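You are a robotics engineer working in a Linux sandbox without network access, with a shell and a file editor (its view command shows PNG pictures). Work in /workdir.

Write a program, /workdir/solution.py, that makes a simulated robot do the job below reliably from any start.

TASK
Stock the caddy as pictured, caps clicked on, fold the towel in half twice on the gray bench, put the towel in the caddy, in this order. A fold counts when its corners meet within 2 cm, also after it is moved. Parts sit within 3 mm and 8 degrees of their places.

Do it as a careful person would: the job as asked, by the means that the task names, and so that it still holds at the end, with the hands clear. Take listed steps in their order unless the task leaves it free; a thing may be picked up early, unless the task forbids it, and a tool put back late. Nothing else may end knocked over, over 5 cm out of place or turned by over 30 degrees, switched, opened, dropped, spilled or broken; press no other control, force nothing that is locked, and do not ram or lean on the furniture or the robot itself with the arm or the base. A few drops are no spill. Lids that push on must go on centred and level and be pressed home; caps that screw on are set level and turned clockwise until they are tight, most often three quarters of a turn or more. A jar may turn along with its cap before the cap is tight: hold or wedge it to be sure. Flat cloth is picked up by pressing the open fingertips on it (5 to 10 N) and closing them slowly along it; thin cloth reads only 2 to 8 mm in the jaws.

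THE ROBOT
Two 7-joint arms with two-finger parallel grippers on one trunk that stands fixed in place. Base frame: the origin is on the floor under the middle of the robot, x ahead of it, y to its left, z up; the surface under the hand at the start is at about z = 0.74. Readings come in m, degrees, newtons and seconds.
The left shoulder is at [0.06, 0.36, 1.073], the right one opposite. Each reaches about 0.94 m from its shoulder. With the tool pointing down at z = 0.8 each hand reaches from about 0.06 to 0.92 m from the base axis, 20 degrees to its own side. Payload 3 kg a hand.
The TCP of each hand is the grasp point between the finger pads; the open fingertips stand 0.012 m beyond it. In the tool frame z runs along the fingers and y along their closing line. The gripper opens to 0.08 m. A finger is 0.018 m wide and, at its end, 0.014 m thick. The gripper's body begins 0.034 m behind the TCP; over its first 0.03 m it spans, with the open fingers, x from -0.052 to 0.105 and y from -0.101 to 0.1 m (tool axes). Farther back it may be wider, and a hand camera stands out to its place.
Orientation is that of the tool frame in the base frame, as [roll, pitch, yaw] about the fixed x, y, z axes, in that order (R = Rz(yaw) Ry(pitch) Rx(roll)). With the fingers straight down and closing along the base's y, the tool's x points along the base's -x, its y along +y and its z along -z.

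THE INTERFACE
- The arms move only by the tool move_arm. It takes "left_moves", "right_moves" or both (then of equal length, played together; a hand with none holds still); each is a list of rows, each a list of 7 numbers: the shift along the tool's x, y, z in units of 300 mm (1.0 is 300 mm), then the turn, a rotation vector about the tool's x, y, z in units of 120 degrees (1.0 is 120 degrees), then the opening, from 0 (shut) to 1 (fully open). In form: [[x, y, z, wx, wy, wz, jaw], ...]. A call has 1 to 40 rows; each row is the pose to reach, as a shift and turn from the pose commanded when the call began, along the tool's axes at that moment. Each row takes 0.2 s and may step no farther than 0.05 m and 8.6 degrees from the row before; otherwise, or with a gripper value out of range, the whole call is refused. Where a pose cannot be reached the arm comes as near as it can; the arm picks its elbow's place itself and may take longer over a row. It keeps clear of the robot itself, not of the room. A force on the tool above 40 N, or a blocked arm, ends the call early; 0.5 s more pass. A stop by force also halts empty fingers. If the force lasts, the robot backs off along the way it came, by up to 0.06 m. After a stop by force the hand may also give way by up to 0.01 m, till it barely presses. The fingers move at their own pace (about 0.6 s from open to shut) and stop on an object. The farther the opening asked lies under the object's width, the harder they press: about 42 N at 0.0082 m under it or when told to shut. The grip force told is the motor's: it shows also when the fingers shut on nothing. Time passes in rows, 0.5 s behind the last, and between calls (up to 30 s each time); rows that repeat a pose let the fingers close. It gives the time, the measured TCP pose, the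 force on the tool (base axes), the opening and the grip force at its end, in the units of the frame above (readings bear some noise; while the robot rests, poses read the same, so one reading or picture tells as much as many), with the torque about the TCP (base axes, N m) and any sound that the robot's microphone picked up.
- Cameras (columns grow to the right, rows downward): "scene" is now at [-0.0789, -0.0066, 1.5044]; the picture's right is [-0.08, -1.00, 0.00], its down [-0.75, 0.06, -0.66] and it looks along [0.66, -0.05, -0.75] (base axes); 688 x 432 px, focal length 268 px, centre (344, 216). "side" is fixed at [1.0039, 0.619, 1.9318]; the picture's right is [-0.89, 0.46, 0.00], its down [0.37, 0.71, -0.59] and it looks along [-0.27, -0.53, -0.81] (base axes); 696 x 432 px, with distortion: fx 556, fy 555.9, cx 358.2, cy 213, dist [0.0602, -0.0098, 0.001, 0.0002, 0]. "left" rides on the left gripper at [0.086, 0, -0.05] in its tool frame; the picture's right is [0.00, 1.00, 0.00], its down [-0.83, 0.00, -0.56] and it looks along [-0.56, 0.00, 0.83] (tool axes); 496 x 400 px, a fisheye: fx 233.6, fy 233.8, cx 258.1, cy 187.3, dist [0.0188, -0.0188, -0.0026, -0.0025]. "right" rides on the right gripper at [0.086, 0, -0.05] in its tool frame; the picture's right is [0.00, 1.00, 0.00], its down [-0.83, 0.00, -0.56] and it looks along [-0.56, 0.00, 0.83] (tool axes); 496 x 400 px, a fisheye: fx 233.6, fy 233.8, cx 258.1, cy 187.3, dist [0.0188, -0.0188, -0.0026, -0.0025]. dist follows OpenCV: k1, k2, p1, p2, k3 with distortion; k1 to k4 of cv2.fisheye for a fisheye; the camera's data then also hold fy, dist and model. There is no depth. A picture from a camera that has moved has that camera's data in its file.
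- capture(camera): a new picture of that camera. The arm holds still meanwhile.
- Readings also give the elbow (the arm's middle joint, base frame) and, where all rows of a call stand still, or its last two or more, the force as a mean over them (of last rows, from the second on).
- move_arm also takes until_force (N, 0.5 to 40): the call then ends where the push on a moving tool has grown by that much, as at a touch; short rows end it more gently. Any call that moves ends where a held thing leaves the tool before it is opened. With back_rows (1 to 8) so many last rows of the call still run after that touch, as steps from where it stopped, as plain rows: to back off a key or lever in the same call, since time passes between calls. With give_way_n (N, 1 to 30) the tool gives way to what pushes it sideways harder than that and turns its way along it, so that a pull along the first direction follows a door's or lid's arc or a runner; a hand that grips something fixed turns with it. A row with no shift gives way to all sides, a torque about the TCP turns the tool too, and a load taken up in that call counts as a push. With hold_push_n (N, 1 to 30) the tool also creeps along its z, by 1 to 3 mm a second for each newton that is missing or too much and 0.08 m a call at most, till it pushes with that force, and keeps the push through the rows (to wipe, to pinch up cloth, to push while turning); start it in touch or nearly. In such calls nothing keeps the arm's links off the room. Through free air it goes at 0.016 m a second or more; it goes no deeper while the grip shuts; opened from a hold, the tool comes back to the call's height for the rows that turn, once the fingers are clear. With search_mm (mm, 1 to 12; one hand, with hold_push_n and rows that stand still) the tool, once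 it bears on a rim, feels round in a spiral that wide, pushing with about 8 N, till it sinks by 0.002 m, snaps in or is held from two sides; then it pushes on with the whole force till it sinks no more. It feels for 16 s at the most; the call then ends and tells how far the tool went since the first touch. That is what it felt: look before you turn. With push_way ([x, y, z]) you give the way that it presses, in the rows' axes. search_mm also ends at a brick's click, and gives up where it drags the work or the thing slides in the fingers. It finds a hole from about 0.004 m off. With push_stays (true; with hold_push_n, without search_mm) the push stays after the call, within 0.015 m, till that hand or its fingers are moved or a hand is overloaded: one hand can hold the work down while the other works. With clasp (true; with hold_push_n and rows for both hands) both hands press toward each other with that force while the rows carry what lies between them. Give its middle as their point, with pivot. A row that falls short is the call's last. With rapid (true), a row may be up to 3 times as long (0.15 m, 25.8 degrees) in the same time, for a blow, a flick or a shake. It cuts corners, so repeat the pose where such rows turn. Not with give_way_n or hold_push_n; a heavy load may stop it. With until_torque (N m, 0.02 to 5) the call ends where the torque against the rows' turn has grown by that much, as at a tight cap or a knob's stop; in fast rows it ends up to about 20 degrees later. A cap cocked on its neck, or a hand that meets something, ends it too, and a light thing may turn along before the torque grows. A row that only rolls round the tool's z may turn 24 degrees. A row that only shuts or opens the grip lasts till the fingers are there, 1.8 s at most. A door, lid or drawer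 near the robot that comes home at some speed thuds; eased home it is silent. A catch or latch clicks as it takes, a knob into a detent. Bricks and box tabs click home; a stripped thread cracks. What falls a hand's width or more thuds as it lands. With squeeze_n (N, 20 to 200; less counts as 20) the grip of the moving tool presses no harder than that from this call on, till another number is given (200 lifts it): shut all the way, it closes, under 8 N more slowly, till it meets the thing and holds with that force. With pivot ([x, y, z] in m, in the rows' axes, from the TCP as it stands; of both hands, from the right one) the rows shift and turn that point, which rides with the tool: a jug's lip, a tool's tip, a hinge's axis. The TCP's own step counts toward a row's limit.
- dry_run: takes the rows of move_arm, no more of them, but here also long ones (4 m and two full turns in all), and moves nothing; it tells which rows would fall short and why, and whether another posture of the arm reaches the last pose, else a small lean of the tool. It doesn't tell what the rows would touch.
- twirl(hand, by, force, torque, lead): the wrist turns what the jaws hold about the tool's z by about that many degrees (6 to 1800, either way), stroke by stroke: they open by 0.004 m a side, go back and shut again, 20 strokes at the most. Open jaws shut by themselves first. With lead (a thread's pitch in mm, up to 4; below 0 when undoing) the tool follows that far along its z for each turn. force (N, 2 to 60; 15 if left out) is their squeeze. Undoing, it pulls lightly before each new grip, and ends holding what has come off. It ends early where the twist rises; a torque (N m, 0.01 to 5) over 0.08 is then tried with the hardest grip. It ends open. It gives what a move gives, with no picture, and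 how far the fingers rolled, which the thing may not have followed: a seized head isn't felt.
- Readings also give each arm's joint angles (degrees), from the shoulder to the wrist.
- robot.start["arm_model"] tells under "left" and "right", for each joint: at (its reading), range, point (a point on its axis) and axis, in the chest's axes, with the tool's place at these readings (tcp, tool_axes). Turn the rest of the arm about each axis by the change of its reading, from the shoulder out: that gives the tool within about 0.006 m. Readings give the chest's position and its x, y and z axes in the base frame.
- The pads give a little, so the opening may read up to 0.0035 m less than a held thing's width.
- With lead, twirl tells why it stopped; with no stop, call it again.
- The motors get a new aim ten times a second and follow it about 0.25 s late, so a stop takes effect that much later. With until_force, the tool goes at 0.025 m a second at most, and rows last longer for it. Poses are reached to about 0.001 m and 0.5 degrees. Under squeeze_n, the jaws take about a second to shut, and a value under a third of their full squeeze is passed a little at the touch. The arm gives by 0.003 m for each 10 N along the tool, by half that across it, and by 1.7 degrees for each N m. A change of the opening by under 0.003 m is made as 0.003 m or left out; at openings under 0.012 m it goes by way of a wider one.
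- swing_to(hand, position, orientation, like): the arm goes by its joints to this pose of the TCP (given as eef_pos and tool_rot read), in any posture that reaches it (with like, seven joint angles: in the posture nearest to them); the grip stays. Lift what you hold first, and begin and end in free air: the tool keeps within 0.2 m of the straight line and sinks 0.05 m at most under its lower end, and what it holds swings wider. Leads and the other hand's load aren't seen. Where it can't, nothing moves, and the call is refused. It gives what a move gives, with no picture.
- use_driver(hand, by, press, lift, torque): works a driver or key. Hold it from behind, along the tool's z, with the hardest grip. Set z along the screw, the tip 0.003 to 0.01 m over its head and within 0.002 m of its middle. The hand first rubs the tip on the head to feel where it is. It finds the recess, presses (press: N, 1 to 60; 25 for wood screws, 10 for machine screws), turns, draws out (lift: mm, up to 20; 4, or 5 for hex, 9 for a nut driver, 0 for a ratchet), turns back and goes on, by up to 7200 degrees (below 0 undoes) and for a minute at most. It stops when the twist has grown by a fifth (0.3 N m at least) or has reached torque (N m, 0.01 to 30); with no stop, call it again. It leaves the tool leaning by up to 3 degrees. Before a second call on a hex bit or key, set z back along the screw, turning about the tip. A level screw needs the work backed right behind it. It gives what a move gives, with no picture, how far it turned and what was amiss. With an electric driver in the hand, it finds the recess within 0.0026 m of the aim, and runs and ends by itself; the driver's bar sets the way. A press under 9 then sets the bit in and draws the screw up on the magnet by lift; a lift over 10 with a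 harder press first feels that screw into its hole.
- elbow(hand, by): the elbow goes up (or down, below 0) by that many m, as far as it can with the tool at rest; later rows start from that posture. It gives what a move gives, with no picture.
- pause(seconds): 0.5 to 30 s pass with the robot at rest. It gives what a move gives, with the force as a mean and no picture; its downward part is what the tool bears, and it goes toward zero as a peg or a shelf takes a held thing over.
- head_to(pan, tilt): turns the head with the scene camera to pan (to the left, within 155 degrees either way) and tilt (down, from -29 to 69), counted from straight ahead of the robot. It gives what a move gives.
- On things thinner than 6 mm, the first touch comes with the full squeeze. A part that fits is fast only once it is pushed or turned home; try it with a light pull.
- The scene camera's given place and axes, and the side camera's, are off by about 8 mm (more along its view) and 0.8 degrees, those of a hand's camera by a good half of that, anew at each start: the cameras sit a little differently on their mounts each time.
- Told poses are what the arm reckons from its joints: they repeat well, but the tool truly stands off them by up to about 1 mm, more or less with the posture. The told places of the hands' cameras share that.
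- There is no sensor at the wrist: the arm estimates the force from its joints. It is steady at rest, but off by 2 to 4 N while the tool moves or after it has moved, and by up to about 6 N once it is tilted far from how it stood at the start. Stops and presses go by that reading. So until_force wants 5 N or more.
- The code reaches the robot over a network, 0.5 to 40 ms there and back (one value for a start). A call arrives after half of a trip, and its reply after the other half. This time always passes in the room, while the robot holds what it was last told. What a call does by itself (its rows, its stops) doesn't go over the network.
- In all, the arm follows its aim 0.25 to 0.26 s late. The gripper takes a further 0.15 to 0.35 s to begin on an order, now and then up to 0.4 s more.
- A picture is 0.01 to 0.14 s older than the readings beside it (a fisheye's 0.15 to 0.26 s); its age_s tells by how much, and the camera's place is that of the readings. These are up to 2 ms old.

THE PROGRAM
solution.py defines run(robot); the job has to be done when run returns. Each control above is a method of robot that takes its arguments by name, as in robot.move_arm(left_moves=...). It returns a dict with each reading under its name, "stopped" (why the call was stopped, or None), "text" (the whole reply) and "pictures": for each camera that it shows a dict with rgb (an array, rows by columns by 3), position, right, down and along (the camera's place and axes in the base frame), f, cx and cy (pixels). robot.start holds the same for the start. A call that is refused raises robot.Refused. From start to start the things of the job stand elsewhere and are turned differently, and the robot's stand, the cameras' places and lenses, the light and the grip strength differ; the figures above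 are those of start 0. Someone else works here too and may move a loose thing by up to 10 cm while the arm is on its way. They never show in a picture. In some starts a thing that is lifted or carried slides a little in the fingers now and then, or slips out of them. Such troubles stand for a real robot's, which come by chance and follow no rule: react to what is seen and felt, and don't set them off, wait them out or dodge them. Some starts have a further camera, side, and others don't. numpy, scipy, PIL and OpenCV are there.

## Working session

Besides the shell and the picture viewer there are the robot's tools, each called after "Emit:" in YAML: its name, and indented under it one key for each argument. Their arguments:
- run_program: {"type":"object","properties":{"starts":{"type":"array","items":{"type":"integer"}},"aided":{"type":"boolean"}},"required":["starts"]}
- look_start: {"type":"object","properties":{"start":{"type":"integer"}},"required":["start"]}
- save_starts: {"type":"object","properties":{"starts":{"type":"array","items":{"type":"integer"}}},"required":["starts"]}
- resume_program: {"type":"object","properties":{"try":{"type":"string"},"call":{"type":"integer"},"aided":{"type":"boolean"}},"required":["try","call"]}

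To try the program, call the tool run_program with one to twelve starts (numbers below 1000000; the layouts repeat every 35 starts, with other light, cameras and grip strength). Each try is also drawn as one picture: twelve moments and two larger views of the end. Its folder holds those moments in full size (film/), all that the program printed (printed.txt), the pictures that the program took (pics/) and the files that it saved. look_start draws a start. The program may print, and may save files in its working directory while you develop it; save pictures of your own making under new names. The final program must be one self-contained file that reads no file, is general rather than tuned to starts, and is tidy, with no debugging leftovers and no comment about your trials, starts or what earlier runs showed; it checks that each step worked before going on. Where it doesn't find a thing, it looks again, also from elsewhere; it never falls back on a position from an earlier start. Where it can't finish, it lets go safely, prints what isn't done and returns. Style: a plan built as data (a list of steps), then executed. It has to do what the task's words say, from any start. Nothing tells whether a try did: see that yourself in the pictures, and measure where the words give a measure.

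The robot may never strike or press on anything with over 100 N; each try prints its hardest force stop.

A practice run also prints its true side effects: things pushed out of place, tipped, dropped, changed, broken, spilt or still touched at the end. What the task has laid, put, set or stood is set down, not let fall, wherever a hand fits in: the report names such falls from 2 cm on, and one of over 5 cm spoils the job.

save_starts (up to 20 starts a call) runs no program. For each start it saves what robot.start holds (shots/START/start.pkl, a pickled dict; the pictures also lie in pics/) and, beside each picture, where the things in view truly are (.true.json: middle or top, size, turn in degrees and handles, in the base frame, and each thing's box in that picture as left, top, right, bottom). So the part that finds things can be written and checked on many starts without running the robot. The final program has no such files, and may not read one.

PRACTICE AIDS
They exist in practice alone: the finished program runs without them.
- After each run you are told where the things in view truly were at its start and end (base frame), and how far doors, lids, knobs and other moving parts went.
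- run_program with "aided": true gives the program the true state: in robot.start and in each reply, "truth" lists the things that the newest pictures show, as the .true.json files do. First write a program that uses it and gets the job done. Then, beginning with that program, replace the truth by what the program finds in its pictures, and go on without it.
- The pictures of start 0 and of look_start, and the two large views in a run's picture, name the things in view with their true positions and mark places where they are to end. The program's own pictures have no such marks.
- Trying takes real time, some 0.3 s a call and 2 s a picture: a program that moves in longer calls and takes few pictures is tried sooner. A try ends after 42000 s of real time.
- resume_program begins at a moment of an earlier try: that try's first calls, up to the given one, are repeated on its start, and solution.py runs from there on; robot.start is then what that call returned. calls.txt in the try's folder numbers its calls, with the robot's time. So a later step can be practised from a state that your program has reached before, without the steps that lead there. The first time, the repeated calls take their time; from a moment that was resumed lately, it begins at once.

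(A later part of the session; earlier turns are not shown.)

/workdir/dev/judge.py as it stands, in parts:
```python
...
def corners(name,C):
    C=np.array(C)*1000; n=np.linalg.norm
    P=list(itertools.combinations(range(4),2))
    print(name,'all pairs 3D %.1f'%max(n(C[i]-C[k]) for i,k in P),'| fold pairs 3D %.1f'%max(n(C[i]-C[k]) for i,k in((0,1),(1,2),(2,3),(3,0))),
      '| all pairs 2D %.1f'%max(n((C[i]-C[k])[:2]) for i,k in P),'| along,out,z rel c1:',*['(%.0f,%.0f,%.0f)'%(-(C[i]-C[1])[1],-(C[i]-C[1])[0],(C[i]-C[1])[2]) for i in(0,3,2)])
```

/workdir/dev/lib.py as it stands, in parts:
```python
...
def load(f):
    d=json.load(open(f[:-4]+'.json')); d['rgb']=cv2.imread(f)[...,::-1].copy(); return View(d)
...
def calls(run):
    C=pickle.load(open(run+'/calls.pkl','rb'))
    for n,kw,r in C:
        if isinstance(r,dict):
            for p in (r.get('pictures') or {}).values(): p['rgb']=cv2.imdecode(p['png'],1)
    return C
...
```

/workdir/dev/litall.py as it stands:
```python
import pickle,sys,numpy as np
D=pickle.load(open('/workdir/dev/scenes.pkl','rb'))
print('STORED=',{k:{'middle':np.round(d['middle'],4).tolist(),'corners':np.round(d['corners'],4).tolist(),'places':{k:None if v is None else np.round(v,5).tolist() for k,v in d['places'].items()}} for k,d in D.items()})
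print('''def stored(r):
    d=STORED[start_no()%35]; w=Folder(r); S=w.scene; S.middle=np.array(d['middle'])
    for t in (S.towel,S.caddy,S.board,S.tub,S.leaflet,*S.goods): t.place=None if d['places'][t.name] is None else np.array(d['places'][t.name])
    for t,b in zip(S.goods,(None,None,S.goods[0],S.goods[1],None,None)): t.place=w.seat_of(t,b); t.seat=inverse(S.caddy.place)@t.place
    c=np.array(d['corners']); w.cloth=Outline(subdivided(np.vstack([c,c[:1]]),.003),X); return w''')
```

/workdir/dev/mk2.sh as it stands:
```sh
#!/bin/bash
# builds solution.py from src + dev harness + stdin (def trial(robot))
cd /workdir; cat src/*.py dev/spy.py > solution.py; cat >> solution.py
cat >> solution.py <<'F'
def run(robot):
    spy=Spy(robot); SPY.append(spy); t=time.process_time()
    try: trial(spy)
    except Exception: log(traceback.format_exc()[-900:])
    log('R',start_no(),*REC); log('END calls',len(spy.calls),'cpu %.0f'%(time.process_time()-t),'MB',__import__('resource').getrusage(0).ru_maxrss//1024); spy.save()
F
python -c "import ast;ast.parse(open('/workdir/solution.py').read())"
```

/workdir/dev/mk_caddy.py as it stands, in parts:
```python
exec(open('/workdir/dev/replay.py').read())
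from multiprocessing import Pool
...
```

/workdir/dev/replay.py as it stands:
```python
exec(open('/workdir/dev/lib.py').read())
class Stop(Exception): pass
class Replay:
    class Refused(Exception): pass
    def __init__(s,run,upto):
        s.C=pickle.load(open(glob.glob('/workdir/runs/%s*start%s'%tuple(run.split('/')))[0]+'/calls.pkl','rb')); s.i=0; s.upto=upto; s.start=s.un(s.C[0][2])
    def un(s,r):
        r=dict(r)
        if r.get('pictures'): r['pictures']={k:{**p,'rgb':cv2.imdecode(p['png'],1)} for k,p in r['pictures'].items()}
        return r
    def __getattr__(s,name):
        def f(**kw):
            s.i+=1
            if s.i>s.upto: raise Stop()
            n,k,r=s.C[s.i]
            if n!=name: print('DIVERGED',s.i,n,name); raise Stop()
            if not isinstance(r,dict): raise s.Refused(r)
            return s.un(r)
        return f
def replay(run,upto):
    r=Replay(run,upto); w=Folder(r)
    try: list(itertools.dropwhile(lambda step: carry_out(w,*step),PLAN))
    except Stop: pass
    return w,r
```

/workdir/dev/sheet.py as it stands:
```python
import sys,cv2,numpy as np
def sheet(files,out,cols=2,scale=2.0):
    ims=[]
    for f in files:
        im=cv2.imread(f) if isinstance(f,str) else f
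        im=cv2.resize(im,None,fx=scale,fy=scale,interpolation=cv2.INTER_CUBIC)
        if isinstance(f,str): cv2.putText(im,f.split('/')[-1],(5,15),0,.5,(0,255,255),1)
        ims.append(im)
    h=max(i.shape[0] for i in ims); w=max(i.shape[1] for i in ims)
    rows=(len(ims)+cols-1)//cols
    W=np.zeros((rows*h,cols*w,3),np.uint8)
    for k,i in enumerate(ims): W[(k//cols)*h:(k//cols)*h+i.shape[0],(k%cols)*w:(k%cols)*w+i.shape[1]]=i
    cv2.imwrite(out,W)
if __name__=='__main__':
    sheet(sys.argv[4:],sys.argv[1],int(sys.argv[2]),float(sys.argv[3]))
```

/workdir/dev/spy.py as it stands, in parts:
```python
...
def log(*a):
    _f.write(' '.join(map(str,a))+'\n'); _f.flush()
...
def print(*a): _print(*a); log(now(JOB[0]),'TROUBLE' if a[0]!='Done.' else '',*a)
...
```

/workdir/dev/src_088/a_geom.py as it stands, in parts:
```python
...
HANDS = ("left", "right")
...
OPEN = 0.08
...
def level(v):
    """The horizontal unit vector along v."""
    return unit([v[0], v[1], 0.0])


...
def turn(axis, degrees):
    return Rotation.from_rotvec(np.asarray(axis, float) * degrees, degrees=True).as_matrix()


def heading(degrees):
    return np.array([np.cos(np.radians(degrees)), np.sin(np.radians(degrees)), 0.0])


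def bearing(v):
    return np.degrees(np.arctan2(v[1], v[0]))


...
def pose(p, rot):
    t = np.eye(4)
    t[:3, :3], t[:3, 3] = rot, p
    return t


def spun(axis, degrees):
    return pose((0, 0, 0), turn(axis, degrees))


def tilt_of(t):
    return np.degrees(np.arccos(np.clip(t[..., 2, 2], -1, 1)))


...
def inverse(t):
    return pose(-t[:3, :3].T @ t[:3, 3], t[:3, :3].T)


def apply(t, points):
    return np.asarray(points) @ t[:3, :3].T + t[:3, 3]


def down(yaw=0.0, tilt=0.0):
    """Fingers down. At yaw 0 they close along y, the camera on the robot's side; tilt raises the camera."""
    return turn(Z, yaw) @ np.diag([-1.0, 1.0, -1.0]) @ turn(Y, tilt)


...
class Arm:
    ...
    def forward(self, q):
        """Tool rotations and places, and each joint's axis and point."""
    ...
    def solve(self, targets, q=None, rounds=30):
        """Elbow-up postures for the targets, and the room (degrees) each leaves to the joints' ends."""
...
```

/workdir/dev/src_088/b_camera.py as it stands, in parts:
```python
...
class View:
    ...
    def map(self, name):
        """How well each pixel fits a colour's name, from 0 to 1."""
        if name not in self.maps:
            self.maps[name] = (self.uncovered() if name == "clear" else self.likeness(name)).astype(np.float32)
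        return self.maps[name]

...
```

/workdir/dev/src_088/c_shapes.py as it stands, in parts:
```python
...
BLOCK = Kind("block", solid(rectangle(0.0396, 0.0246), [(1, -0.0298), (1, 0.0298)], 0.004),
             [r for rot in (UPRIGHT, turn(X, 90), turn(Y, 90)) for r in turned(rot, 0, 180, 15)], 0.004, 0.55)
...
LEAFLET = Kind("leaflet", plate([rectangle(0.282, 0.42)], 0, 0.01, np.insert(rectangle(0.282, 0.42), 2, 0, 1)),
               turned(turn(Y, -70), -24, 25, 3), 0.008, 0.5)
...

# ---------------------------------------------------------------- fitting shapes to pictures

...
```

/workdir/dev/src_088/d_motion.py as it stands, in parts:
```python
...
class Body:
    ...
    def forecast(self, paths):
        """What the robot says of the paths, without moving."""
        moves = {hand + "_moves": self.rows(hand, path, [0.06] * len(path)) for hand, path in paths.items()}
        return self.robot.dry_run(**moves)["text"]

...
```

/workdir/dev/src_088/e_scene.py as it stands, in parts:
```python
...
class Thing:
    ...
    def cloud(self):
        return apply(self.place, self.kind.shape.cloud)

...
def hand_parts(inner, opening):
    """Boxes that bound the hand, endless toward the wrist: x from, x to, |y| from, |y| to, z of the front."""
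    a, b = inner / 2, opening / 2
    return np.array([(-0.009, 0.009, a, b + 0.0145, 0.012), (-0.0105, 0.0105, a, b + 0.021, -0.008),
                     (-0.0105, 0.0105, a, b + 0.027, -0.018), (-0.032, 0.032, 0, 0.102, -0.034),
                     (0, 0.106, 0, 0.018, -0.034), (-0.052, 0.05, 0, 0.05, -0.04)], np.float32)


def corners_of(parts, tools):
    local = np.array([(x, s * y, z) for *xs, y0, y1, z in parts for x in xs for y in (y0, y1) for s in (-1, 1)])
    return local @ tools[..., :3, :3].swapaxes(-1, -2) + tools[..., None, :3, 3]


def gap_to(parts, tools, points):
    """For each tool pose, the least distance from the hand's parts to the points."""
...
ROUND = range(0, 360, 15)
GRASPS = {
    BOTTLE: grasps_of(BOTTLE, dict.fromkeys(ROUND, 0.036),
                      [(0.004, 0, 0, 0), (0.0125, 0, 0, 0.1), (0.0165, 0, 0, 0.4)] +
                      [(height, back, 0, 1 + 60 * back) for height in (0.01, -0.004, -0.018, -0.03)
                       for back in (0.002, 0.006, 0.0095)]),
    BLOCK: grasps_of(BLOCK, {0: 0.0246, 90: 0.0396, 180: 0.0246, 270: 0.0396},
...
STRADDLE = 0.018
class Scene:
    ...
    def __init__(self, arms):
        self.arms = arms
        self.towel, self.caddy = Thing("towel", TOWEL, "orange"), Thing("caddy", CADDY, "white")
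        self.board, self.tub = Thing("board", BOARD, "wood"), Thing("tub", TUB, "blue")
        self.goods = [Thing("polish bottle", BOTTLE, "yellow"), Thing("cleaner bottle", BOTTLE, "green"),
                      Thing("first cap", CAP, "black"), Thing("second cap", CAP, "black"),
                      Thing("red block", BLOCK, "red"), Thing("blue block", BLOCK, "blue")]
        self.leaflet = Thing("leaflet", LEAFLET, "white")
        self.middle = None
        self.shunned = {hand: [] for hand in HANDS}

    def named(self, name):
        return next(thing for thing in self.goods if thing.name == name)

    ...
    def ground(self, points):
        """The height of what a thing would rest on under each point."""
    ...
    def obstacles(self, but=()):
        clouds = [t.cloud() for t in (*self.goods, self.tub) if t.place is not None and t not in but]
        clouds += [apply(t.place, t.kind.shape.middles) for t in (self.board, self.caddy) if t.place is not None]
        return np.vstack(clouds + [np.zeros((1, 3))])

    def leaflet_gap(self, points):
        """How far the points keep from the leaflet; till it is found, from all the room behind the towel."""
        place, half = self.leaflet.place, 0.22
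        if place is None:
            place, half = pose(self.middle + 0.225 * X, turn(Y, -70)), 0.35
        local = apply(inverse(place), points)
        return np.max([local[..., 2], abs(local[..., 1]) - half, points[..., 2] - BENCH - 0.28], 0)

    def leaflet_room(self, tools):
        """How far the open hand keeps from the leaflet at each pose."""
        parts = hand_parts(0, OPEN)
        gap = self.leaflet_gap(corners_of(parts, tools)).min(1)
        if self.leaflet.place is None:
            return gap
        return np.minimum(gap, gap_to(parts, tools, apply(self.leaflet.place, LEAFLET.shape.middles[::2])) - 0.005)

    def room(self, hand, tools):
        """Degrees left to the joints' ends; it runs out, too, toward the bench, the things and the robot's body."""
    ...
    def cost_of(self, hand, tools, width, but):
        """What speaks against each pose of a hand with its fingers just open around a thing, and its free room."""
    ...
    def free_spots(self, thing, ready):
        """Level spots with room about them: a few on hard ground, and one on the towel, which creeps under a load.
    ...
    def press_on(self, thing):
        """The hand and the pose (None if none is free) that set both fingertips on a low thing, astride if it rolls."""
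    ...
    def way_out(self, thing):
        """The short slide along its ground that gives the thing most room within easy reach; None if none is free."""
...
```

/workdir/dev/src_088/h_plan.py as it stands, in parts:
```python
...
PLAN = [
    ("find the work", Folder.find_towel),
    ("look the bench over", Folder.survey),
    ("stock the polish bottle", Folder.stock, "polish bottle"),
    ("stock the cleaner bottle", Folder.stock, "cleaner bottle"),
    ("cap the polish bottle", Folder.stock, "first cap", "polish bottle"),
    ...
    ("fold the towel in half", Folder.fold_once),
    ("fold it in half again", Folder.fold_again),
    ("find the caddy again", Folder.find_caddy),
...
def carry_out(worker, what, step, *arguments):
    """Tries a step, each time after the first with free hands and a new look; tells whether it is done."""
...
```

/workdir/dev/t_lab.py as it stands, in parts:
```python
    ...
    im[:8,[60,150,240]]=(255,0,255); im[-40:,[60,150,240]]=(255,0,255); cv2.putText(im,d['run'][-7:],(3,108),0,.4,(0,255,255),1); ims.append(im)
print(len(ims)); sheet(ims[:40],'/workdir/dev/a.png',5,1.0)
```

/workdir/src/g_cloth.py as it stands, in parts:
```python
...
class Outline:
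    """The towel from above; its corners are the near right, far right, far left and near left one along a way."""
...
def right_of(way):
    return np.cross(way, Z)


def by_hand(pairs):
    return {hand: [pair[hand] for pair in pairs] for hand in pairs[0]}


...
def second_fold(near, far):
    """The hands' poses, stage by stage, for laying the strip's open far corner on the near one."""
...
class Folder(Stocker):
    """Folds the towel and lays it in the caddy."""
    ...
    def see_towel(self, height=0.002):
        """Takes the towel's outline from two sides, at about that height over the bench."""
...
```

```bash
cd /workdir; cat > /tmp/a.py <<'E'
exec(open('/workdir/dev/replay.py').read())
w,r=replay('089/1233',250)
S=w.scene
pickle.dump({'start':{k:v for k,v in r.start.items() if k!='pictures'},'middle':S.middle,'places':{t.name:t.place for t in (S.towel,S.caddy,S.board,S.tub,S.leaflet,*S.goods)}},open('/workdir/dev/s1233.pkl','wb'))
b=S.named('blue block'); print(b.place); print('leaflet',S.leaflet.place); print('tub',S.tub.place[:3,3], bearing(S.tub.place[:3,0]))
L=apply(S.leaflet.place,LEAFLET.shape.cloud); print(L.min(0),L.max(0)); print('gap block-leaflet',S.leaflet_gap(b.cloud()).min(), spatial.cKDTree(L).query(b.cloud())[0].min(),'tub',spatial.cKDTree(S.tub.cloud()).query(b.cloud())[0].min())
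print(S.press_on(b),S.way_out(b))
import matplotlib; matplotlib.use('Agg'); import matplotlib.pyplot as plt
P=S.obstacles(); plt.figure(figsize=(7,6)); plt.scatter(-P[:,1],P[:,0],c=P[:,2],s=2); plt.scatter(-L[:,1],L[:,0],c='r',s=2); plt.axis('equal'); plt.xlim(-.6,.3); plt.ylim(.2,1); plt.grid(); plt.savefig('/workdir/dev/a.png',dpi=80)
E
python /tmp/a.py; grep -n "LEAFLET" src/c_shapes.py
```

```text
stock the blue block: the blue block is not in the grip
stock the blue block: no grip is free on the blue block
[[-0.     -0.3437  0.9391  0.6859]
 [-0.      0.9391  0.3437  0.1431]
 [-1.     -0.     -0.      0.7598]
 [ 0.      0.      0.      1.    ]]
leaflet [[ 0.333  -0.3084 -0.8911  0.7711]
 [ 0.1017  0.9512 -0.2912 -0.1145]
 [ 0.9374  0.0064  0.3481  0.873 ]
 [ 0.      0.      0.      1.    ]]
tub [0.7182 0.2894 0.7703] -9.106309121478468
[ 0.6594 -0.3286  0.7395] [0.8828 0.0996 1.0065]
gap block-leaflet 0.03706375119948882 0.050483403581318996 tub 0.05688129510464363
('left', None) [-0.0354  0.0354  0.    ]
108:LEAFLET = Kind("leaflet", plate([rectangle(0.282, 0.42)], 0, 0.01, np.insert(rectangle(0.282, 0.42), 2, 0, 1)),Traceback (most recent call last):
  File "/tmp/a.py", line 8, in <module>
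    import matplotlib; matplotlib.use('Agg'); import matplotlib.pyplot as plt
    ^^^^^^^^^^^^^^^^^
ModuleNotFoundError: No module named 'matplotlib'
```

```bash
cd /workdir; cat > /tmp/ld.py <<'E'
exec(open('/workdir/dev/lib.py').read())
class Dummy:
    def __init__(s,start): s.start=start
d=pickle.load(open('/workdir/dev/s1233.pkl','rb'))
w=Folder(Dummy(d['start'])); S=w.scene; S.middle=d['middle']
for t in (S.towel,S.caddy,S.board,S.tub,S.leaflet,*S.goods): t.place=d['places'][t.name]
for t in S.goods[:5]: t.seat=inverse(S.caddy.place)@t.place
b=S.named('blue block')
E
cat > /tmp/a.py <<'E'
exec(open('/tmp/ld.py').read())
grasps, reaches, widths, spins, pitch, extra = GRASPS[BLOCK]
for hand in HANDS:
  rows=[]
  for place in (b.place,b.place@spun(X,180)):
    tools=place@reaches; each=np.flatnonzero((tilt_of(tools)>120)&(abs(tools[:,2,1])<.3))
    T=tools[each]; parts=hand_parts(.0246,.0326); co=corners_of(parts,T); fine=(co[...,2]-S.ground(co)).min(1)-.002-.012*abs(T[:,2,1])
    arm=S.arms[hand]; q,jr=arm.solve(T); lr=S.leaflet_room(T); room=S.room(hand,T)[0]; gap=gap_to(parts,T,S.obstacles([b]))
    wrist, flange = arm.forward(q)[3][:, 4], T[:, :3, 3] - 0.2 * T[:, :3, 2]
    real=gap_to(hand_parts(.0246,.045),T,apply(S.leaflet.place,LEAFLET.shape.middles))
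    c=S.cost_of(hand,T,.0246,[b])[0]
    for i in range(len(T)): rows.append((180-tilt_of(T[i]),bearing(T[i][:3,2]),bearing(T[i][:3,0]),extra[each[i]],fine[i]*1e3,jr[i],lr[i]*1e3,real[i]*1e3,S.leaflet_gap(wrist[i])*1e3,S.leaflet_gap(flange[i])*1e3,room[i],gap[i]*1e3,c[i]))
  R=np.array(rows); ok=R[(R[:,4]>0)&(R[:,5]>5)&(R[:,11]>2)]
  print(hand,len(R),len(ok),np.isfinite(R[:,-1]).sum()); print('lean zdir xdir extra ground joint leafroom real wrist flange room gap cost')
  np.set_printoptions(precision=1,suppress=True,linewidth=200); print(ok[np.argsort(-ok[:,6])][:10])
print(S.shunned)
print(S.free_spots(b,True),S.free_spots(b,False))
E
python /tmp/a.py
```

```text
left 1518 331 0
lean zdir xdir extra ground joint leafroom real wrist flange room gap cost
[[ 55.   20.1  20.1   1.    3.9  21.8  -8.8  10.1 195.9 181.5  -2.9  12.6   inf]
 [ 55.   20.1  20.1   1.    3.9  21.8  -8.8  10.1 195.9 181.5  -2.9  12.6   inf]
 [ 55.   20.1  20.1   0.5   2.2  21.7  -9.8  10.  195.3 180.5  -3.   11.6   inf]
 [ 50.   20.1  20.1   1.    9.6  22.7 -10.2   7.2 191.3 176.1  -3.   11.    inf]
 [ 50.   20.1  20.1   1.    9.6  22.7 -10.2   7.2 191.3 176.1  -3.   11.    inf]
 [ 35.   20.1  20.1   0.3   5.3  51.3 -10.9   0.  130.1 147.3  -3.1   3.6   inf]
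 [ 35.   20.1  20.1   1.   11.   52.5 -11.    0.  134.2 151.2  -3.1   8.2   inf]
 [ 35.   20.1  20.1   1.   11.   52.5 -11.    0.  134.2 151.2  -3.1   8.2   inf]
 [ 40.   20.1  20.1   0.3   5.1  33.  -11.    0.  143.7 156.7  -3.1   5.1   inf]
 [ 35.   20.1  20.1   0.5   8.5  52.1 -11.    0.  133.4 150.6  -3.1   6.8   inf]]
right 1518 253 0
lean zdir xdir extra ground joint leafroom real wrist flange room gap cost
[[ 55.   20.1  20.1   1.    3.9   8.4  -8.8  10.1 210.4 181.5  -4.6  12.6   inf]
 [ 55.   20.1  20.1   1.    3.9   8.4  -8.8  10.1 210.4 181.5  -4.6  12.6   inf]
 [ 55.   20.1  20.1   0.5   2.2   8.5  -9.8  10.  209.4 180.5  -4.8  11.6   inf]
 [ 50.   20.1  20.1   1.    9.6  17.3 -10.2   7.2 211.9 176.1  -3.   11.    inf]
 [ 50.   20.1  20.1   1.    9.6  17.3 -10.2   7.2 211.9 176.1  -3.   11.    inf]
 [ 35.   20.1  20.1   0.3   5.3  37.6 -10.9   0.  177.8 147.3  -3.1   3.6   inf]
 [ 35.   20.1  20.1   1.   11.   37.7 -11.    0.  181.3 151.2  -3.1   8.2   inf]
 [ 35.   20.1  20.1   1.   11.   37.7 -11.    0.  181.3 151.2  -3.1   8.2   inf]
 [ 40.   20.1  20.1   0.3   5.1  29.1 -11.    0.  190.  156.7  -3.1   5.1   inf]
 [ 35.   20.1  20.1   0.5   8.5  37.4 -11.    0.  180.9 150.6  -3.1   6.8   inf]]
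{'left': [], 'right': []}
([array([0.5, 0.1, 0.8]), array([0.6, 0.1, 0.7]), array([0.5, 0.2, 0.8])], [array([ 0.5, -0.1,  0.7])]) ([array([0.4, 0.1, 0.8]), array([0.6, 0. , 0.7]), array([0.4, 0.2, 0.8])], [array([ 0.5, -0.1,  0.7])])
```

```bash
cd /workdir; cat > /tmp/a.py <<'E'
exec(open('/tmp/ld.py').read())
thing=b
middle, axis, heights = thing.place[:3, 3], bearing(thing.place[:3, 2]), thing.cloud()[:, 2]
print(np.ptp(heights))
top = (heights.max() - middle[2] + 0.012) * Z
opts=list(itertools.product([0], ROUND, range(-30, 31, 15)))
T = np.array([pose(middle, turn(heading(axis), lean)) @ pose(top, down(axis + yaw, pitch)) for lean, yaw, pitch in opts])
for hand in HANDS:
    parts=hand_parts(STRADDLE,STRADDLE+.008); co=corners_of(parts,T); fine=(co[...,2]-S.ground(co)).min(1)-.002-.012*abs(T[:,2,1])
    arm=S.arms[hand]; q,jr=arm.solve(T); lr=S.leaflet_room(T); room=S.room(hand,T)[0]; gap=gap_to(parts,T,S.obstacles([b]))
    wrist, flange = arm.forward(q)[3][:, 4], T[:, :3, 3] - 0.2 * T[:, :3, 2]
    lg=S.leaflet_gap(corners_of(hand_parts(0,OPEN),T)).min(1)
    c=S.cost_of(hand,T,STRADDLE,[b])[0]
    R=np.column_stack([np.array(opts)[:,1:],fine*1e3,jr,lr*1e3,lg*1e3,S.leaflet_gap(wrist)*1e3,S.leaflet_gap(flange)*1e3,room,gap*1e3,c])
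    np.set_printoptions(precision=1,suppress=True,linewidth=200); print(R[np.argsort(-R[:,4])][:6])
E
python /tmp/a.py
```

```text
0.03960000000000008
[[270.  -30.  -34.9  58.8  26.2  26.2 130.7 151.8  13.1   0.    inf]
 [285.  -30.  -34.9  48.7  21.5  21.5 140.7 147.5  10.8   0.    inf]
 [255.  -30.  -34.9  57.5  15.7  15.7 141.6 149.4   7.8   0.    inf]
 [270.  -15.   -5.9  58.6  11.3  11.3 125.4 103.8   5.6   0.    inf]
 [285.  -15.   -5.9  54.   11.1  13.  131.3 101.5   5.5   0.    inf]
 [300.  -30.    2.1  28.1  10.1  10.1 155.9 136.6   5.    0.1   inf]]
[[270.  -30.  -34.9 -40.4  26.2  26.2 154.9 151.8 -40.4   0.    inf]
 [285.  -30.  -34.9 -15.6  21.5  21.5 151.9 147.5 -15.6   0.    inf]
 [255.  -30.  -34.9 -62.5  15.7  15.7 153.9 149.4 -62.5   0.    inf]
 [270.  -15.   -5.9 -18.9  11.3  11.3 139.2 103.8 -18.9   0.    inf]
 [285.  -15.   -5.9  -4.2  11.1  13.  135.6 101.5  -4.2   0.    inf]
 [300.  -30.    2.1  15.2  10.1  10.1 151.2 136.6   5.    0.1   inf]]
```

```bash
cd /workdir; python dev/tr.py 089/1247 292 312 | cut -c1-330; cat src/d_motion.py
```

```text
292 t0.0 capture {'camera': 'right'}  


# ---------------------------------------------------------------- motion

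class Trouble(Exception):
    """A step cannot go on as planned."""


class Body:
    """Both arms, driven by poses in the base frame and openings in metres."""

    def __init__(self, robot):
        self.robot = robot
        self.reply = robot.start
        self.arms = {h: Arm(robot.start, h) for h in HANDS}
        self.jaw = {h: min(self.width(h), OPEN) for h in HANDS}
        self.mount = {h: np.zeros(6) for h in HANDS}
        self.clicked = False

    def tcp(self, hand):
        rot = Rotation.from_euler("xyz", self.reply[hand + "_tool_rot"], degrees=True)
        return pose(self.reply[hand + "_eef_pos"], rot.as_matrix())

    def joints(self, hand):
        return np.radians(self.reply[hand + "_joint angles"])

    def width(self, hand):
        return self.reply[hand + "_gripper_width"]

    def force(self, hand):
        return np.array(self.reply[hand + "_force"])

    def rows(self, hand, path, jaws):
        steps = inverse(self.tcp(hand)) @ np.array(path)
        spins = Rotation.from_matrix(steps[:, :3, :3]).as_rotvec(degrees=True)
        return np.column_stack([steps[:, :3, 3] / 0.3, spins / 120, np.clip(jaws, 0, OPEN) / OPEN]).tolist()

    def play(self, paths, jaws, **options):
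        """Runs one row for each pose, till one falls short; tells why it was stopped, if it was."""
        for first in range(0, len(jaws), 40):
            part, moves = slice(first, first + 40), {}
            for hand, path in paths.items():
                grip = [self.jaw[hand] if j is None else j for j in jaws[part]]
                moves[hand + "_moves"] = self.rows(hand, path[part], grip)
                self.jaw[hand] = grip[-1]
            self.reply = self.robot.move_arm(**moves, **options)
            self.clicked |= "snap" in self.reply.get("heard", "")
            if self.reply["stopped"] or "out of reach" in self.reply["text"]:
                break
        return self.reply["stopped"]

    def forecast(self, paths):
        """What the robot says of the paths, without moving."""
        moves = {hand + "_moves": self.rows(hand, path, [0.06] * len(path)) for hand, path in paths.items()}
        return self.robot.dry_run(**moves)["text"]

    def could_follow(self, paths):
        """Whether the hands could travel to their paths and follow them together."""
        paths = {hand: self.route(hand, path[0], 0.95)[1:] + path[1:] for hand, path in paths.items()}
        return "fall short" not in self.forecast(paths)

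    def move(self, goals, jaw=None, step=0.04, rows=1, **options):
        """Takes each hand through its pose or poses, the hands in step."""
        legs = {h: [self.tcp(h), *np.reshape(g, (-1, 4, 4))] for h, g in goals.items()}
        paths = {h: [] for h in goals}
        for ends in zip(*(zip(leg, leg[1:]) for leg in legs.values())):
            count = max(max(norm(b[:3, 3] - a[:3, 3]) / step, (a[2, 3] - b[2, 3]) / 0.022,
                            angle_between(a, b) / 7.5, rows) for a, b in ends)
            for hand, (a, b) in zip(goals, ends):
                paths[hand] += [blend(a, b, s) for s in np.linspace(0, 1, int(np.ceil(count)) + 1)[1:]]
        return self.play(paths, [jaw] * len(paths[hand]), **options)

    def shift(self, hands, by, **options):
        return self.move({h: shifted(self.tcp(h), by) for h in hands}, **options)

    def route(self, hand, goal, height):
        """Up to the height, across and down, turning the way that the joints would."""
        arm, start, now = self.arms[hand], self.tcp(hand), self.joints(hand)
        a, b = (at_height(t[:3, 3], max(t[2, 3], height)) for t in (start, goal))
        shares = np.linspace(0, 1, 4)
        rots = arm.forward(now + shares[:, None] * (arm.solve(goal)[0] - now))[0]
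        rots[0], rots[-1] = start[:3, :3], goal[:3, :3]
        return [arm.eased(pose(a + (b - a) * s, rot)) for s, rot in zip(shares, rots)] + [goal]

    def travel(self, goals, height=0.0, jaw=None):
        """A move through free air that has to arrive."""
        stopped = self.move({h: self.route(h, g, height) for h, g in goals.items()}, jaw)
        if stopped:
            raise Trouble(stopped)
        for hand, goal in goals.items():
            if not self.is_at(hand, goal):
                self.unwind(hand, goal)

    def is_at(self, hand, goal):
        return norm(self.tcp(hand)[:3, 3] - goal[:3, 3]) < 0.008 and angle_between(self.tcp(hand), goal) < 3

    def rise(self, hand, height):
        """Raises the hand; where it does not get there, it first turns the wrist's joints off their ends."""
        arm = self.arms[hand]
        for margin in 0, 0.3, 0.3:
            place, q = self.tcp(hand)[:3, 3], self.joints(hand)
            if place[2] < height - 0.01:
                q[4:] = np.clip(q, arm.low + margin, arm.high - margin)[4:]
                rot = arm.forward(q[None])[0][0]
                path = [pose(place + 0.01 * Z, rot), arm.eased(pose(at_height(place, height), rot))]
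                self.move({hand: path}, step=0.025)

    def twist(self, hand):
        """By how many degrees the shoulder is off the plain elbow-up posture."""
        return np.degrees(abs(self.joints(hand) - self.arms[hand].solve(self.tcp(hand))[0][0])[:3].max())

    def unwind(self, hand, goal):
        """Reaches the goal from above by a swing into an elbow-up posture."""
        self.rise(hand, 0.97)
        high = self.arms[hand].eased(shifted(goal, Z * max(0.97 - goal[2, 3], 0)))
        try:
            self.reply = self.robot.swing_to(
                hand=hand, position=high[:3, 3].tolist(), like=np.degrees(self.arms[hand].solve(high)[0][0]).tolist(),
                orientation=Rotation.from_matrix(goal[:3, :3]).as_euler("xyz", degrees=True).tolist())
        except self.robot.Refused as refusal:
            raise Trouble(f"the {hand} hand cannot get there: {refusal}") from None
        forearm = self.arms[hand].forward(self.joints(hand)[None])[3][0, 3:5]
        if forearm[:, 2].min() - high[2, 3] + goal[2, 3] < BENCH + 0.12:
            raise Trouble(f"the {hand} forearm would come down on the bench")
        if self.move({hand: goal}) or not self.is_at(hand, goal):
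            raise Trouble(f"the {hand} hand fell short")

    def rest(self):
        self.reply = self.robot.pause(seconds=0.5)

    def look(self, hand):
        """A picture of the hand's camera, taken once the arm has come to rest."""
        self.rest()
        picture = self.robot.capture(camera=hand)["pictures"][hand]
        return View(picture, hand, self.tcp(hand), self.width(hand)).corrected(self.mount[hand])Traceback (most recent call last):
  File "/workdir/dev/tr.py", line 11, in <module>
    for h in hs: s+=' %s n%d %s %s F%s w%.4f g%.0f'%(h[0],len(kw[h+'_moves']),r[h+'_eef_pos'],r[h+'_tool_rot'],r[h+'_force'],r[h+'_gripper_width'],r[h+'_gripper_force'])
                                                                              ~^^^^^^^^^^^^^^
KeyError: 'left_eef_pos'
```

```bash
cd /workdir; cat dev/jt.py; python - <<'E'
import pickle,numpy as np
np.set_printoptions(precision=3,suppress=True,linewidth=220)
C=pickle.load(open('/workdir/runs/089_start1247/calls.pkl','rb'))
for i in range(290,313):
    n,kw,r=C[i]
    if n=='capture': continue
    if n=='dry_run': print(i,n,r['text'][:150].replace('\n',' ')); continue
    o={k:v for k,v in kw.items() if not k.endswith('moves')}
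    print(i,n,len(kw.get('left_moves',kw.get('right_moves',[]))),o or '',*[ '%s %s j%s w%.3f'%(h[0],np.array(r[h+'_eef_pos']),np.round(r[h+'_joint angles']).astype(int).tolist(),r[h+'_gripper_width']) for h in('left','right')],(r['stopped'] or '')[:60])
E
```

```text
exec(open('/workdir/dev/replay.py').read())
import glob,sys
np.set_printoptions(precision=3,suppress=True,linewidth=220)
run=glob.glob('/workdir/runs/%s*start%s'%tuple(sys.argv[1].split('/')))[0]
C=pickle.load(open(run+'/calls.pkl','rb')); arms={h:Arm(C[0][2],h) for h in HANDS}
for i in range(int(sys.argv[2]),int(sys.argv[3])+1):
    n,kw,r=C[i]
    if not isinstance(r,dict) or 'left_elbow' not in r or n in('capture','pause'): continue
    s='%d %s n%d'%(i,n[:5],len(kw.get('left_moves',kw.get('right_moves',[]))))
    for h in HANDS:
        q=np.radians(r[h+'_joint angles']); P=arms[h].forward(q[None])[3][0]
        s+=' |%s tcp%s q%s el%s wr%s'%(h[0],np.array(r[h+'_eef_pos']),np.round(r[h+'_joint angles']).astype(int),np.array(r[h+'_elbow']).round(2),P[4].round(2))
    print(s.replace('  ',' '),(r.get('stopped') or '')[:50], 'OOR' if 'out of reach' in r['text'] else '')
290 move_arm 20  l [ 0.558 -0.075  0.901] j[17, 29, 23, 113, 4, 27, -40] w0.058 r [ 0.618 -0.262  0.898] j[-2, 19, 12, 121, -6, 44, -92] w0.058 
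291 pause 0 {'seconds': 0.5} l [ 0.558 -0.074  0.902] j[17, 29, 23, 113, 4, 27, -40] w0.058 r [ 0.618 -0.261  0.898] j[-2, 19, 12, 121, -6, 44, -92] w0.058 
293 dry_run every row is in reach
294 dry_run every row is in reach
295 dry_run every row is in reach
296 dry_run every row is in reach
297 dry_run every row is in reach
298 dry_run every row is in reach
299 move_arm 14  l [ 0.6   -0.115  0.771] j[24, 52, 18, 94, -1, 23, -39] w0.058 r [ 0.634 -0.207  0.77 ] j[4, 38, 10, 113, -12, 33, -84] w0.058 
300 move_arm 15 {'until_force': 5} l [ 0.6   -0.115  0.756] j[24, 54, 18, 93, -1, 22, -39] w0.058 r [ 0.634 -0.207  0.769] j[4, 38, 10, 113, -12, 33, -84] w0.058 stopped in row 10 (left hand): the force on the tool changed
301 move_arm 14 {'until_force': 5} l [ 0.6   -0.115  0.756] j[24, 54, 18, 93, -1, 22, -39] w0.058 r [ 0.635 -0.207  0.754] j[5, 40, 10, 112, -12, 32, -83] w0.058 stopped in row 10 (right hand): the force on the tool change
302 move_arm 15 {'hold_push_n': 10, 'squeeze_n': 200} l [ 0.576 -0.125  0.756] j[26, 52, 18, 97, -1, 20, -37] w0.007 r [ 0.61  -0.213  0.754] j[5, 37, 10, 118, -13, 28, -82] w0.004 
303 move_arm 17  l [ 0.409 -0.176  0.839] j[53, 31, 3, 120, -9, 11, -10] w0.005 r [ 0.444 -0.266  0.84 ] j[-4, 4, 17, 160, -4, 10, -90] w0.004 
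304 pause 0 {'seconds': 0.5} l [ 0.409 -0.176  0.839] j[53, 31, 3, 120, -9, 11, -10] w0.005 r [ 0.444 -0.266  0.84 ] j[-4, 4, 17, 160, -4, 11, -90] w0.004 
306 move_arm 8  l [ 0.35  -0.196  0.813] j[85, 35, -19, 121, 27, 7, -28] w0.005 r [ 0.384 -0.285  0.813] j[0, 4, 14, 172, 4, -4, -97] w0.003 stopped in row 7 (left hand): the arm was blocked (arm near 
307 move_arm 4  l [ 0.351 -0.195  0.805] j[84, 36, -18, 121, 27, 6, -29] w0.005 r [ 0.384 -0.285  0.805] j[3, 7, 11, 171, 5, -6, -98] w0.003 stopped in row 3 (left hand): the arm was blocked (arm near 
308 move_arm 4  l [ 0.35  -0.195  0.805] j[84, 36, -18, 121, 27, 6, -29] w0.058 r [ 0.384 -0.285  0.805] j[3, 7, 10, 171, 5, -6, -98] w0.058 
309 move_arm 6  l [ 0.35  -0.196  0.809] j[84, 36, -18, 121, 27, 7, -29] w0.058 r [ 0.384 -0.285  0.805] j[3, 7, 10, 171, 5, -6, -98] w0.058 
310 move_arm 6  l [ 0.35  -0.195  0.809] j[84, 36, -18, 121, 27, 7, -29] w0.058 r [ 0.384 -0.285  0.805] j[3, 7, 10, 171, 5, -6, -98] w0.058 
311 move_arm 6  l [ 0.35  -0.195  0.809] j[84, 36, -18, 121, 27, 7, -29] w0.058 r [ 0.384 -0.285  0.805] j[3, 7, 10, 171, 5, -6, -98] w0.058 
312 move_arm 6  l [ 0.35  -0.195  0.809] j[84, 36, -18, 121, 27, 7, -29] w0.058 r [ 0.384 -0.284  0.822] j[-7, 2, 21, 172, 6, -2, -98] w0.058 
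```

```bash
cd /workdir; cat > dev/state.py <<'E'
# prints a literal of the worker's state after a call of a run: python dev/state.py 089/1247 304
exec(open('/workdir/dev/replay.py').read())
import io,contextlib
with contextlib.redirect_stdout(io.StringIO()):
    Replay.__getattr0__=Replay.__getattr__
    def ga(s,name):
        f=Replay.__getattr0__(s,name)
        def g(**kw):
            while s.i<s.upto and s.C[s.i+1][0]=='capture' and (name!='capture' or s.C[s.i+1][1]!=kw): s.i+=1
            return f(**kw)
        return g
    Replay.__getattr__=ga
    w,r=replay(sys.argv[1],int(sys.argv[2]))
S=w.scene; L=lambda a:None if a is None else np.round(a,5).tolist()
print('STATE=',{'middle':L(S.middle),'things':{t.name:(L(t.place),L(t.seat)) for t in (S.towel,S.caddy,S.board,S.tub,S.leaflet,*S.goods)},'rim':w.cloth and L(w.cloth.rim),'along':w.cloth and L(w.cloth.along),'mount':{h:L(m) for h,m in w.body.mount.items()},'jaw':{h:float(j) for h,j in w.body.jaw.items()},'at':r.i})
print('''def restored(r):
    d=STATE; w=Folder(r); S=w.scene; S.middle=np.array(d['middle']); A=lambda a:None if a is None else np.array(a)
    for t in (S.towel,S.caddy,S.board,S.tub,S.leaflet,*S.goods): t.place,t.seat=map(A,d['things'][t.name])
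    if d['rim']: w.cloth=Outline(A(d['rim']),A(d['along']))
    w.body.mount={h:A(m) for h,m in d['mount'].items()}; w.body.jaw=dict(d['jaw']); return w''')
E
time python dev/state.py 089/1247 304 > /tmp/st1247.py; tail -c 900 /tmp/st1247.py | head -c 420; echo; sed -n 300,310p runs/089_start1247/calls.txt; grep -n "^class Arm" -A95 src/a_geom.py src/b_camera.py src/c_shapes.py | cut -d- -f3- | head -110
```

```text
], [0.64639, -0.23171, 0.744], [0.64783, -0.23116, 0.744], [0.64922, -0.23051, 0.744], [0.65058, -0.22982, 0.744], [0.65191, -0.2291, 0.744], [0.65324, -0.22838, 0.744], [0.65451, -0.2276, 0.744], [0.65541, -0.22649, 0.744], [0.65637, -0.22546, 0.744], [0.65757, -0.22459, 0.744]], 'along': [0.96296, 0.26965, 0.0], 'mount': {'left': [-0.0004, -0.00018, 0.00508, 0.00404, -0.00991, -0.00306], 'right': [-0.00488, -0.0064
300 487.3 s move_arm
301 487.3 s capture
302 489.8 s move_arm
303 492.3 s move_arm
304 496.1 s move_arm
305 496.1 s capture
306 500.0 s move_arm
307 501.1 s pause
308 501.1 s capture
309 501.2 s capture
310 503.9 s move_arm
src/a_geom.py:99:class Arm:
    """Kinematics of one arm, for many postures at once; angles in radians."""

    def __init__(self, start, hand):
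        model = start["arm_model"][hand]
        chest = pose(start["chest position"], np.array(start["chest axes"]).T)
        self.hand = hand
        self.zero = np.radians(model["at"])
        self.low, self.high = np.radians(model["range"]).T
        self.points = apply(chest, model["point"])
        self.axes = unit(np.array(model["axis"]) @ chest[:3, :3].T)
        self.tool = chest @ pose(model["tcp"], np.array(model["tool_axes"]).T)
        self.cross = np.array([np.cross(np.eye(3), a) for a in self.axes])
        self.base = self.points[0]

    def forward(self, q):
        """Tool rotations and places, and each joint's axis and point."""
        d = q - self.zero
        rot, pos = np.tile(np.eye(3), (len(q), 1, 1)), np.zeros((len(q), 3))
        axes, points = [], []
        for i, k in enumerate(self.cross):
            axes.append(rot @ self.axes[i])
            points.append(rot @ self.points[i] + pos)
            step = np.eye(3) + np.sin(d[:, i, None, None]) * k + (1 - np.cos(d[:, i, None, None])) * (k @ k)
            rot = rot @ step
            pos = points[-1] - rot @ self.points[i]
        return rot @ self.tool[:3, :3], rot @ self.tool[:3, 3] + pos, np.stack(axes, 1), np.stack(points, 1)

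    def roll(self, q):
        """By how many degrees the last joint is off the middle of its range."""
        return np.degrees(q[:, 6] - (self.low[6] + self.high[6]) / 2)

    def wrist(self, tools):
        """The way from the shoulder to the wrist, on the tool's axis."""
        return tools[..., :3, 3] - 0.2 * tools[..., :3, 2] - self.base

    def cramped(self, targets):
        """From 0 to 1: how near the shoulder the wrist has to be, so that the elbow swings inward."""
        return ramp(norm(self.wrist(targets)), 0.37, 0.32)

    def seed(self, targets):
        """Elbow-up postures that face the targets, with the last joint turned to suit."""
        wrist, inward = self.wrist(targets), -SIDE[self.hand]
        swing = np.outer(self.cramped(targets), [-55 * inward, -70, 75 * inward, 55, 65 * inward, 0, 0])
        q = np.radians([0.0, 25, 0, 110, 0, 45, 0] + swing)
        q[:, 0] += np.arctan2(wrist[:, 1], wrist[:, 0]) * self.axes[0, 2]
        rot, _, axes, _ = self.forward(q)
        want, have, spin = targets[:, :3, 0], rot[:, :, 0], axes[:, 6]
        roll = np.arctan2(np.sum(np.cross(have, want) * spin, 1), np.sum(have * want, 1))
        middle = (self.low[6] + self.high[6]) / 2
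        q[:, 6] = wrap(roll - middle, 2 * np.pi) + middle
        return q

    def solve(self, targets, q=None, rounds=30):
        """Elbow-up postures for the targets, and the room (degrees) each leaves to the joints' ends."""
        targets = np.asarray(targets).reshape(-1, 4, 4)
        q = self.seed(targets) if q is None else np.array(np.broadcast_to(q, (len(targets), 7)))
        cramped = self.cramped(targets)
        for i in range(rounds + 1):
            rot, pos, axes, points = self.forward(q)
            spin = Rotation.from_matrix(targets[:, :3, :3] @ rot.transpose(0, 2, 1)).as_rotvec()
            error = np.hstack([targets[:, :3, 3] - pos, 0.3 * spin])
            if i == rounds:
                break
            jac = np.concatenate([np.cross(axes, pos[:, None] - points), 0.3 * axes], 2).transpose(0, 2, 1)
            jt = jac.transpose(0, 2, 1)
            inv = jt @ np.linalg.inv(jac @ jt + 2e-4 * np.eye(6))
            wish = np.zeros_like(q)
            if i < rounds - 6:
                wish[:, 2] = -0.5 * q[:, 2] * (1 - cramped)
                wish[:, 4] = (-1.3 * SIDE[self.hand] - q[:, 4]) * cramped
            step = wish + (inv @ (error - (jac @ wish[..., None])[..., 0])[..., None])[..., 0]
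            q = q + step * np.minimum(1, 0.4 / (np.abs(step).max(1, keepdims=True) + 1e-9))
        room = np.minimum(q - self.low, self.high - q)
        room[:, 3] = np.minimum(2 * room[:, 3], q[:, 3] - np.radians(30))
        return q, np.where(norm(error) < 0.001, np.degrees(room.min(1)), -1000 * norm(error))

    def eased(self, tool):
        """The pose, brought toward the shoulder or away from it till the arm neither stretches nor folds."""
        reach = norm(self.wrist(tool))
        inward = level(self.base - tool[:3, 3])
        if reach < 0.68:
            return shifted(tool, inward * min(reach - 0.3, 0))
        tools = np.array([shifted(tool, inward * by) for by in np.arange(0, 0.2, 0.01)])
        q, room = self.solve(tools, rounds=15)
        return tools[np.argmax((q[:, 3] > np.radians(38)) & (room > -1))]
real	0m46.871s
user	0m45.187s
sys	0m0.591s
```

```bash
cd /workdir; (cat /tmp/st1247.py; cat <<'E'
def tilt(t,lean): return pose(t[:3,3],turn(np.cross(Z,lean),1)@t[:3,:3])
def trial(r):
    w=restored(r); b=w.body; near,far=w.cloth.corners[:2]; along=level(far-near); out=right_of(along); near=near-.006*along
    st=second_fold(near,far); way=st['carry'][10:]+st['open']+st['sweep']
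    log('end',way[5]['right'][:3,3],way[-1]['right'][:3,3],'n',len(way))
    for l,rr,al in((0,0,0),(8,0,0),(0,10,0),(8,10,0),(0,20,0),(0,0,10),(8,10,10),(0,0,20),(0,-10,0)):
        P=[{'left':tilt(p['left'],(-l*out+al*along)*min(1,(i+1)/4)),'right':tilt(p['right'],(rr*out+al*along)*min(1,(i+1)/4))} for i,p in enumerate(way)]
        log(l,rr,al,b.forecast(by_hand(P))[:330].replace('\n',' '))
    log('right only',b.forecast({'right':by_hand(way)['right']})[:300])
E
) | dev/mk2.sh
```

```text
(no output)
```

Emit:
resume_program:
  try: "089_start1247"
  call: 307
  aided: true

```text
start 1247: the program ran to its end; ended at 501 s after 10 calls; force stops 0; side effects: ck towel is still touched; picture: runs/090_start1247/film.png
truly, at the start (base frame, m): polish bottle middle [0.315, 0.101, 0.795], turned 27.0 degrees; cleaner bottle middle [0.509, 0.025, 0.795], turned -60.0 degrees; red buffing block middle [0.319, -0.018, 0.782], turned -61.0 degrees; blue buffing block middle [0.407, -0.075, 0.753], turned 34.0 degrees; black bottle cap middle [0.431, -0.032, 0.748], turned -163.0 degrees; black bottle cap middle [0.453, 0.016, 0.76], turned -100.0 degrees; towel middle [0.467, -0.27, 0.741], its own corners [[0.295, -0.09, 0.741], [0.292, -0.433, 0.741], [0.633, -0.443, 0.741], [0.634, -0.099, 0.741]], 100% lying open; gray bench top [0.647, -0.27, 0.74], turned 90.0 degrees; caddy top [0.481, -0.6, 0.746], turned -90.0 degrees; caddy middle [0.452, -0.6, 0.752], turned -90.0 degrees; care goods board middle [0.393, 0.058, 0.746], turned -84.0 degrees; towel tub middle [0.669, 0.213, 0.77], turned -99.0 degrees
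truly, at the end (base frame, m): polish bottle middle [0.329, -0.511, 0.789], turned -90.0 degrees; cleaner bottle middle [0.329, -0.569, 0.789], turned -90.0 degrees; red buffing block middle [0.329, -0.631, 0.776], turned -90.0 degrees; blue buffing block middle [0.33, -0.688, 0.776], turned -90.0 degrees; black bottle cap middle [0.329, -0.569, 0.83], turned -6.0 degrees; black bottle cap middle [0.329, -0.511, 0.83], turned 124.0 degrees; towel middle [0.413, -0.217, 0.767], its own corners [[0.457, -0.287, 0.826], [0.331, -0.322, 0.741], [0.324, -0.33, 0.742], [0.442, -0.285, 0.861]], 31% lying open; gray bench top [0.647, -0.27, 0.74], turned 90.0 degrees; caddy top [0.481, -0.6, 0.746], turned -90.0 degrees; care goods board middle [0.393, 0.058, 0.746], turned -84.0 degrees; caddy middle [0.452, -0.6, 0.752], turned -90.0 degrees; care kit leaflet middle [0.841, -0.276, 0.873], turned -82.0 degrees
```

```bash
cd /workdir; cat runs/$(ls runs | tail -1)/log.txt
```

```text
end [ 0.3673 -0.2914  0.772 ] [ 0.2954 -0.3126  0.764 ] n 20
0 0 0 left hand would fall short: row 2, 6, 7, 8 (row 2: the arm would meet the other arm; short by 0.012 m and 0.0 degrees; another posture of the arm reaches the last pose)
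8 0 0 every row is in reach
0 10 0 left hand would fall short: row 1 (row 1: the arm would meet the other arm; short by 0.018 m and 1.0 degrees; another posture of the arm reaches the last pose)
8 10 0 left hand would fall short: row 1 (row 1: the arm would meet the other arm; short by 0.013 m and 1.0 degrees; another posture of the arm reaches the last pose)
0 20 0 left hand would fall short: row 1 (row 1: the arm would meet the other arm; short by 0.013 m and 1.0 degrees; another posture of the arm reaches the last pose)
0 0 10 every row is in reach
8 10 10 left hand would fall short: row 1, 2 (row 1: the arm would meet the other arm; short by 0.007 m and 1.0 degrees; another posture of the arm reaches the last pose)
0 0 20 every row is in reach
0 -10 0 every row is in reach
right only every row is in reach
R 1247
END calls 11 cpu 0 MB 153
```

```bash
cd /workdir; cat > dev/again.sh <<'F'
#!/bin/bash
# second fold from a resumed moment after the first; $1 = last plan step
(python dev/litall.py; cat; cat <<'E'
def trial(r):
    w=stored(r); w.cloth.middle=w.scene.middle+.07*Y; w.cloth.along=heading(12); w.see_towel(.004)
    k=[s[0] for s in PLAN].index('fold it in half again')
    list(itertools.dropwhile(lambda step:carry_out(w,*step),PLAN[k:k+UPTO]))
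E
) | dev/mk2.sh
F
chmod +x dev/again.sh; echo "UPTO=1" | dev/again.sh
```

```text
(no output)
```

Emit:
resume_program:
  try: "088_start1233"
  call: 291
  aided: true

```text
start 1233: the program ran to its end; ended at 587 s after 46 calls; force stops 0; side effects: none; picture: runs/091_start1233/film.png
truly, at the start (base frame, m): polish bottle middle [0.58, 0.21, 0.758], turned 78.0 degrees; cleaner bottle middle [0.448, 0.198, 0.795], turned 134.0 degrees; red buffing block middle [0.399, 0.143, 0.782], turned -96.0 degrees; blue buffing block middle [0.599, 0.134, 0.76], turned 23.0 degrees; black bottle cap middle [0.308, 0.129, 0.76], turned 24.0 degrees; black bottle cap middle [0.353, 0.242, 0.748], turned -16.0 degrees; towel middle [0.467, -0.171, 0.741], its own corners [[0.293, 0.009, 0.741], [0.292, -0.333, 0.741], [0.633, -0.343, 0.741], [0.634, 0.0, 0.741]], 100% lying open; gray bench top [0.647, -0.17, 0.74], turned 90.0 degrees; caddy top [0.481, -0.5, 0.746], turned -90.0 degrees; care goods board middle [0.418, 0.155, 0.746], turned -82.0 degrees; caddy middle [0.452, -0.5, 0.752], turned -90.0 degrees; care kit leaflet middle [0.81, -0.102, 0.873], turned -72.0 degrees
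truly, at the end (base frame, m): polish bottle middle [0.33, -0.411, 0.789], turned -89.0 degrees; cleaner bottle middle [0.329, -0.471, 0.789], turned -89.0 degrees; red buffing block middle [0.329, -0.531, 0.776], turned -90.0 degrees; blue buffing block middle [0.329, -0.589, 0.776], turned 90.0 degrees; black bottle cap middle [0.33, -0.411, 0.83], turned -118.0 degrees; black bottle cap middle [0.329, -0.471, 0.83], turned -138.0 degrees; towel middle [0.361, -0.178, 0.745], its own corners [[0.32, -0.282, 0.753], [0.327, -0.275, 0.741], [0.32, -0.284, 0.742], [0.312, -0.284, 0.744]], 27% lying open; gray bench top [0.647, -0.17, 0.74], turned 90.0 degrees; caddy top [0.481, -0.5, 0.746], turned -90.0 degrees; care goods board middle [0.418, 0.155, 0.746], turned -82.0 degrees; caddy middle [0.452, -0.5, 0.752], turned -90.0 degrees
```

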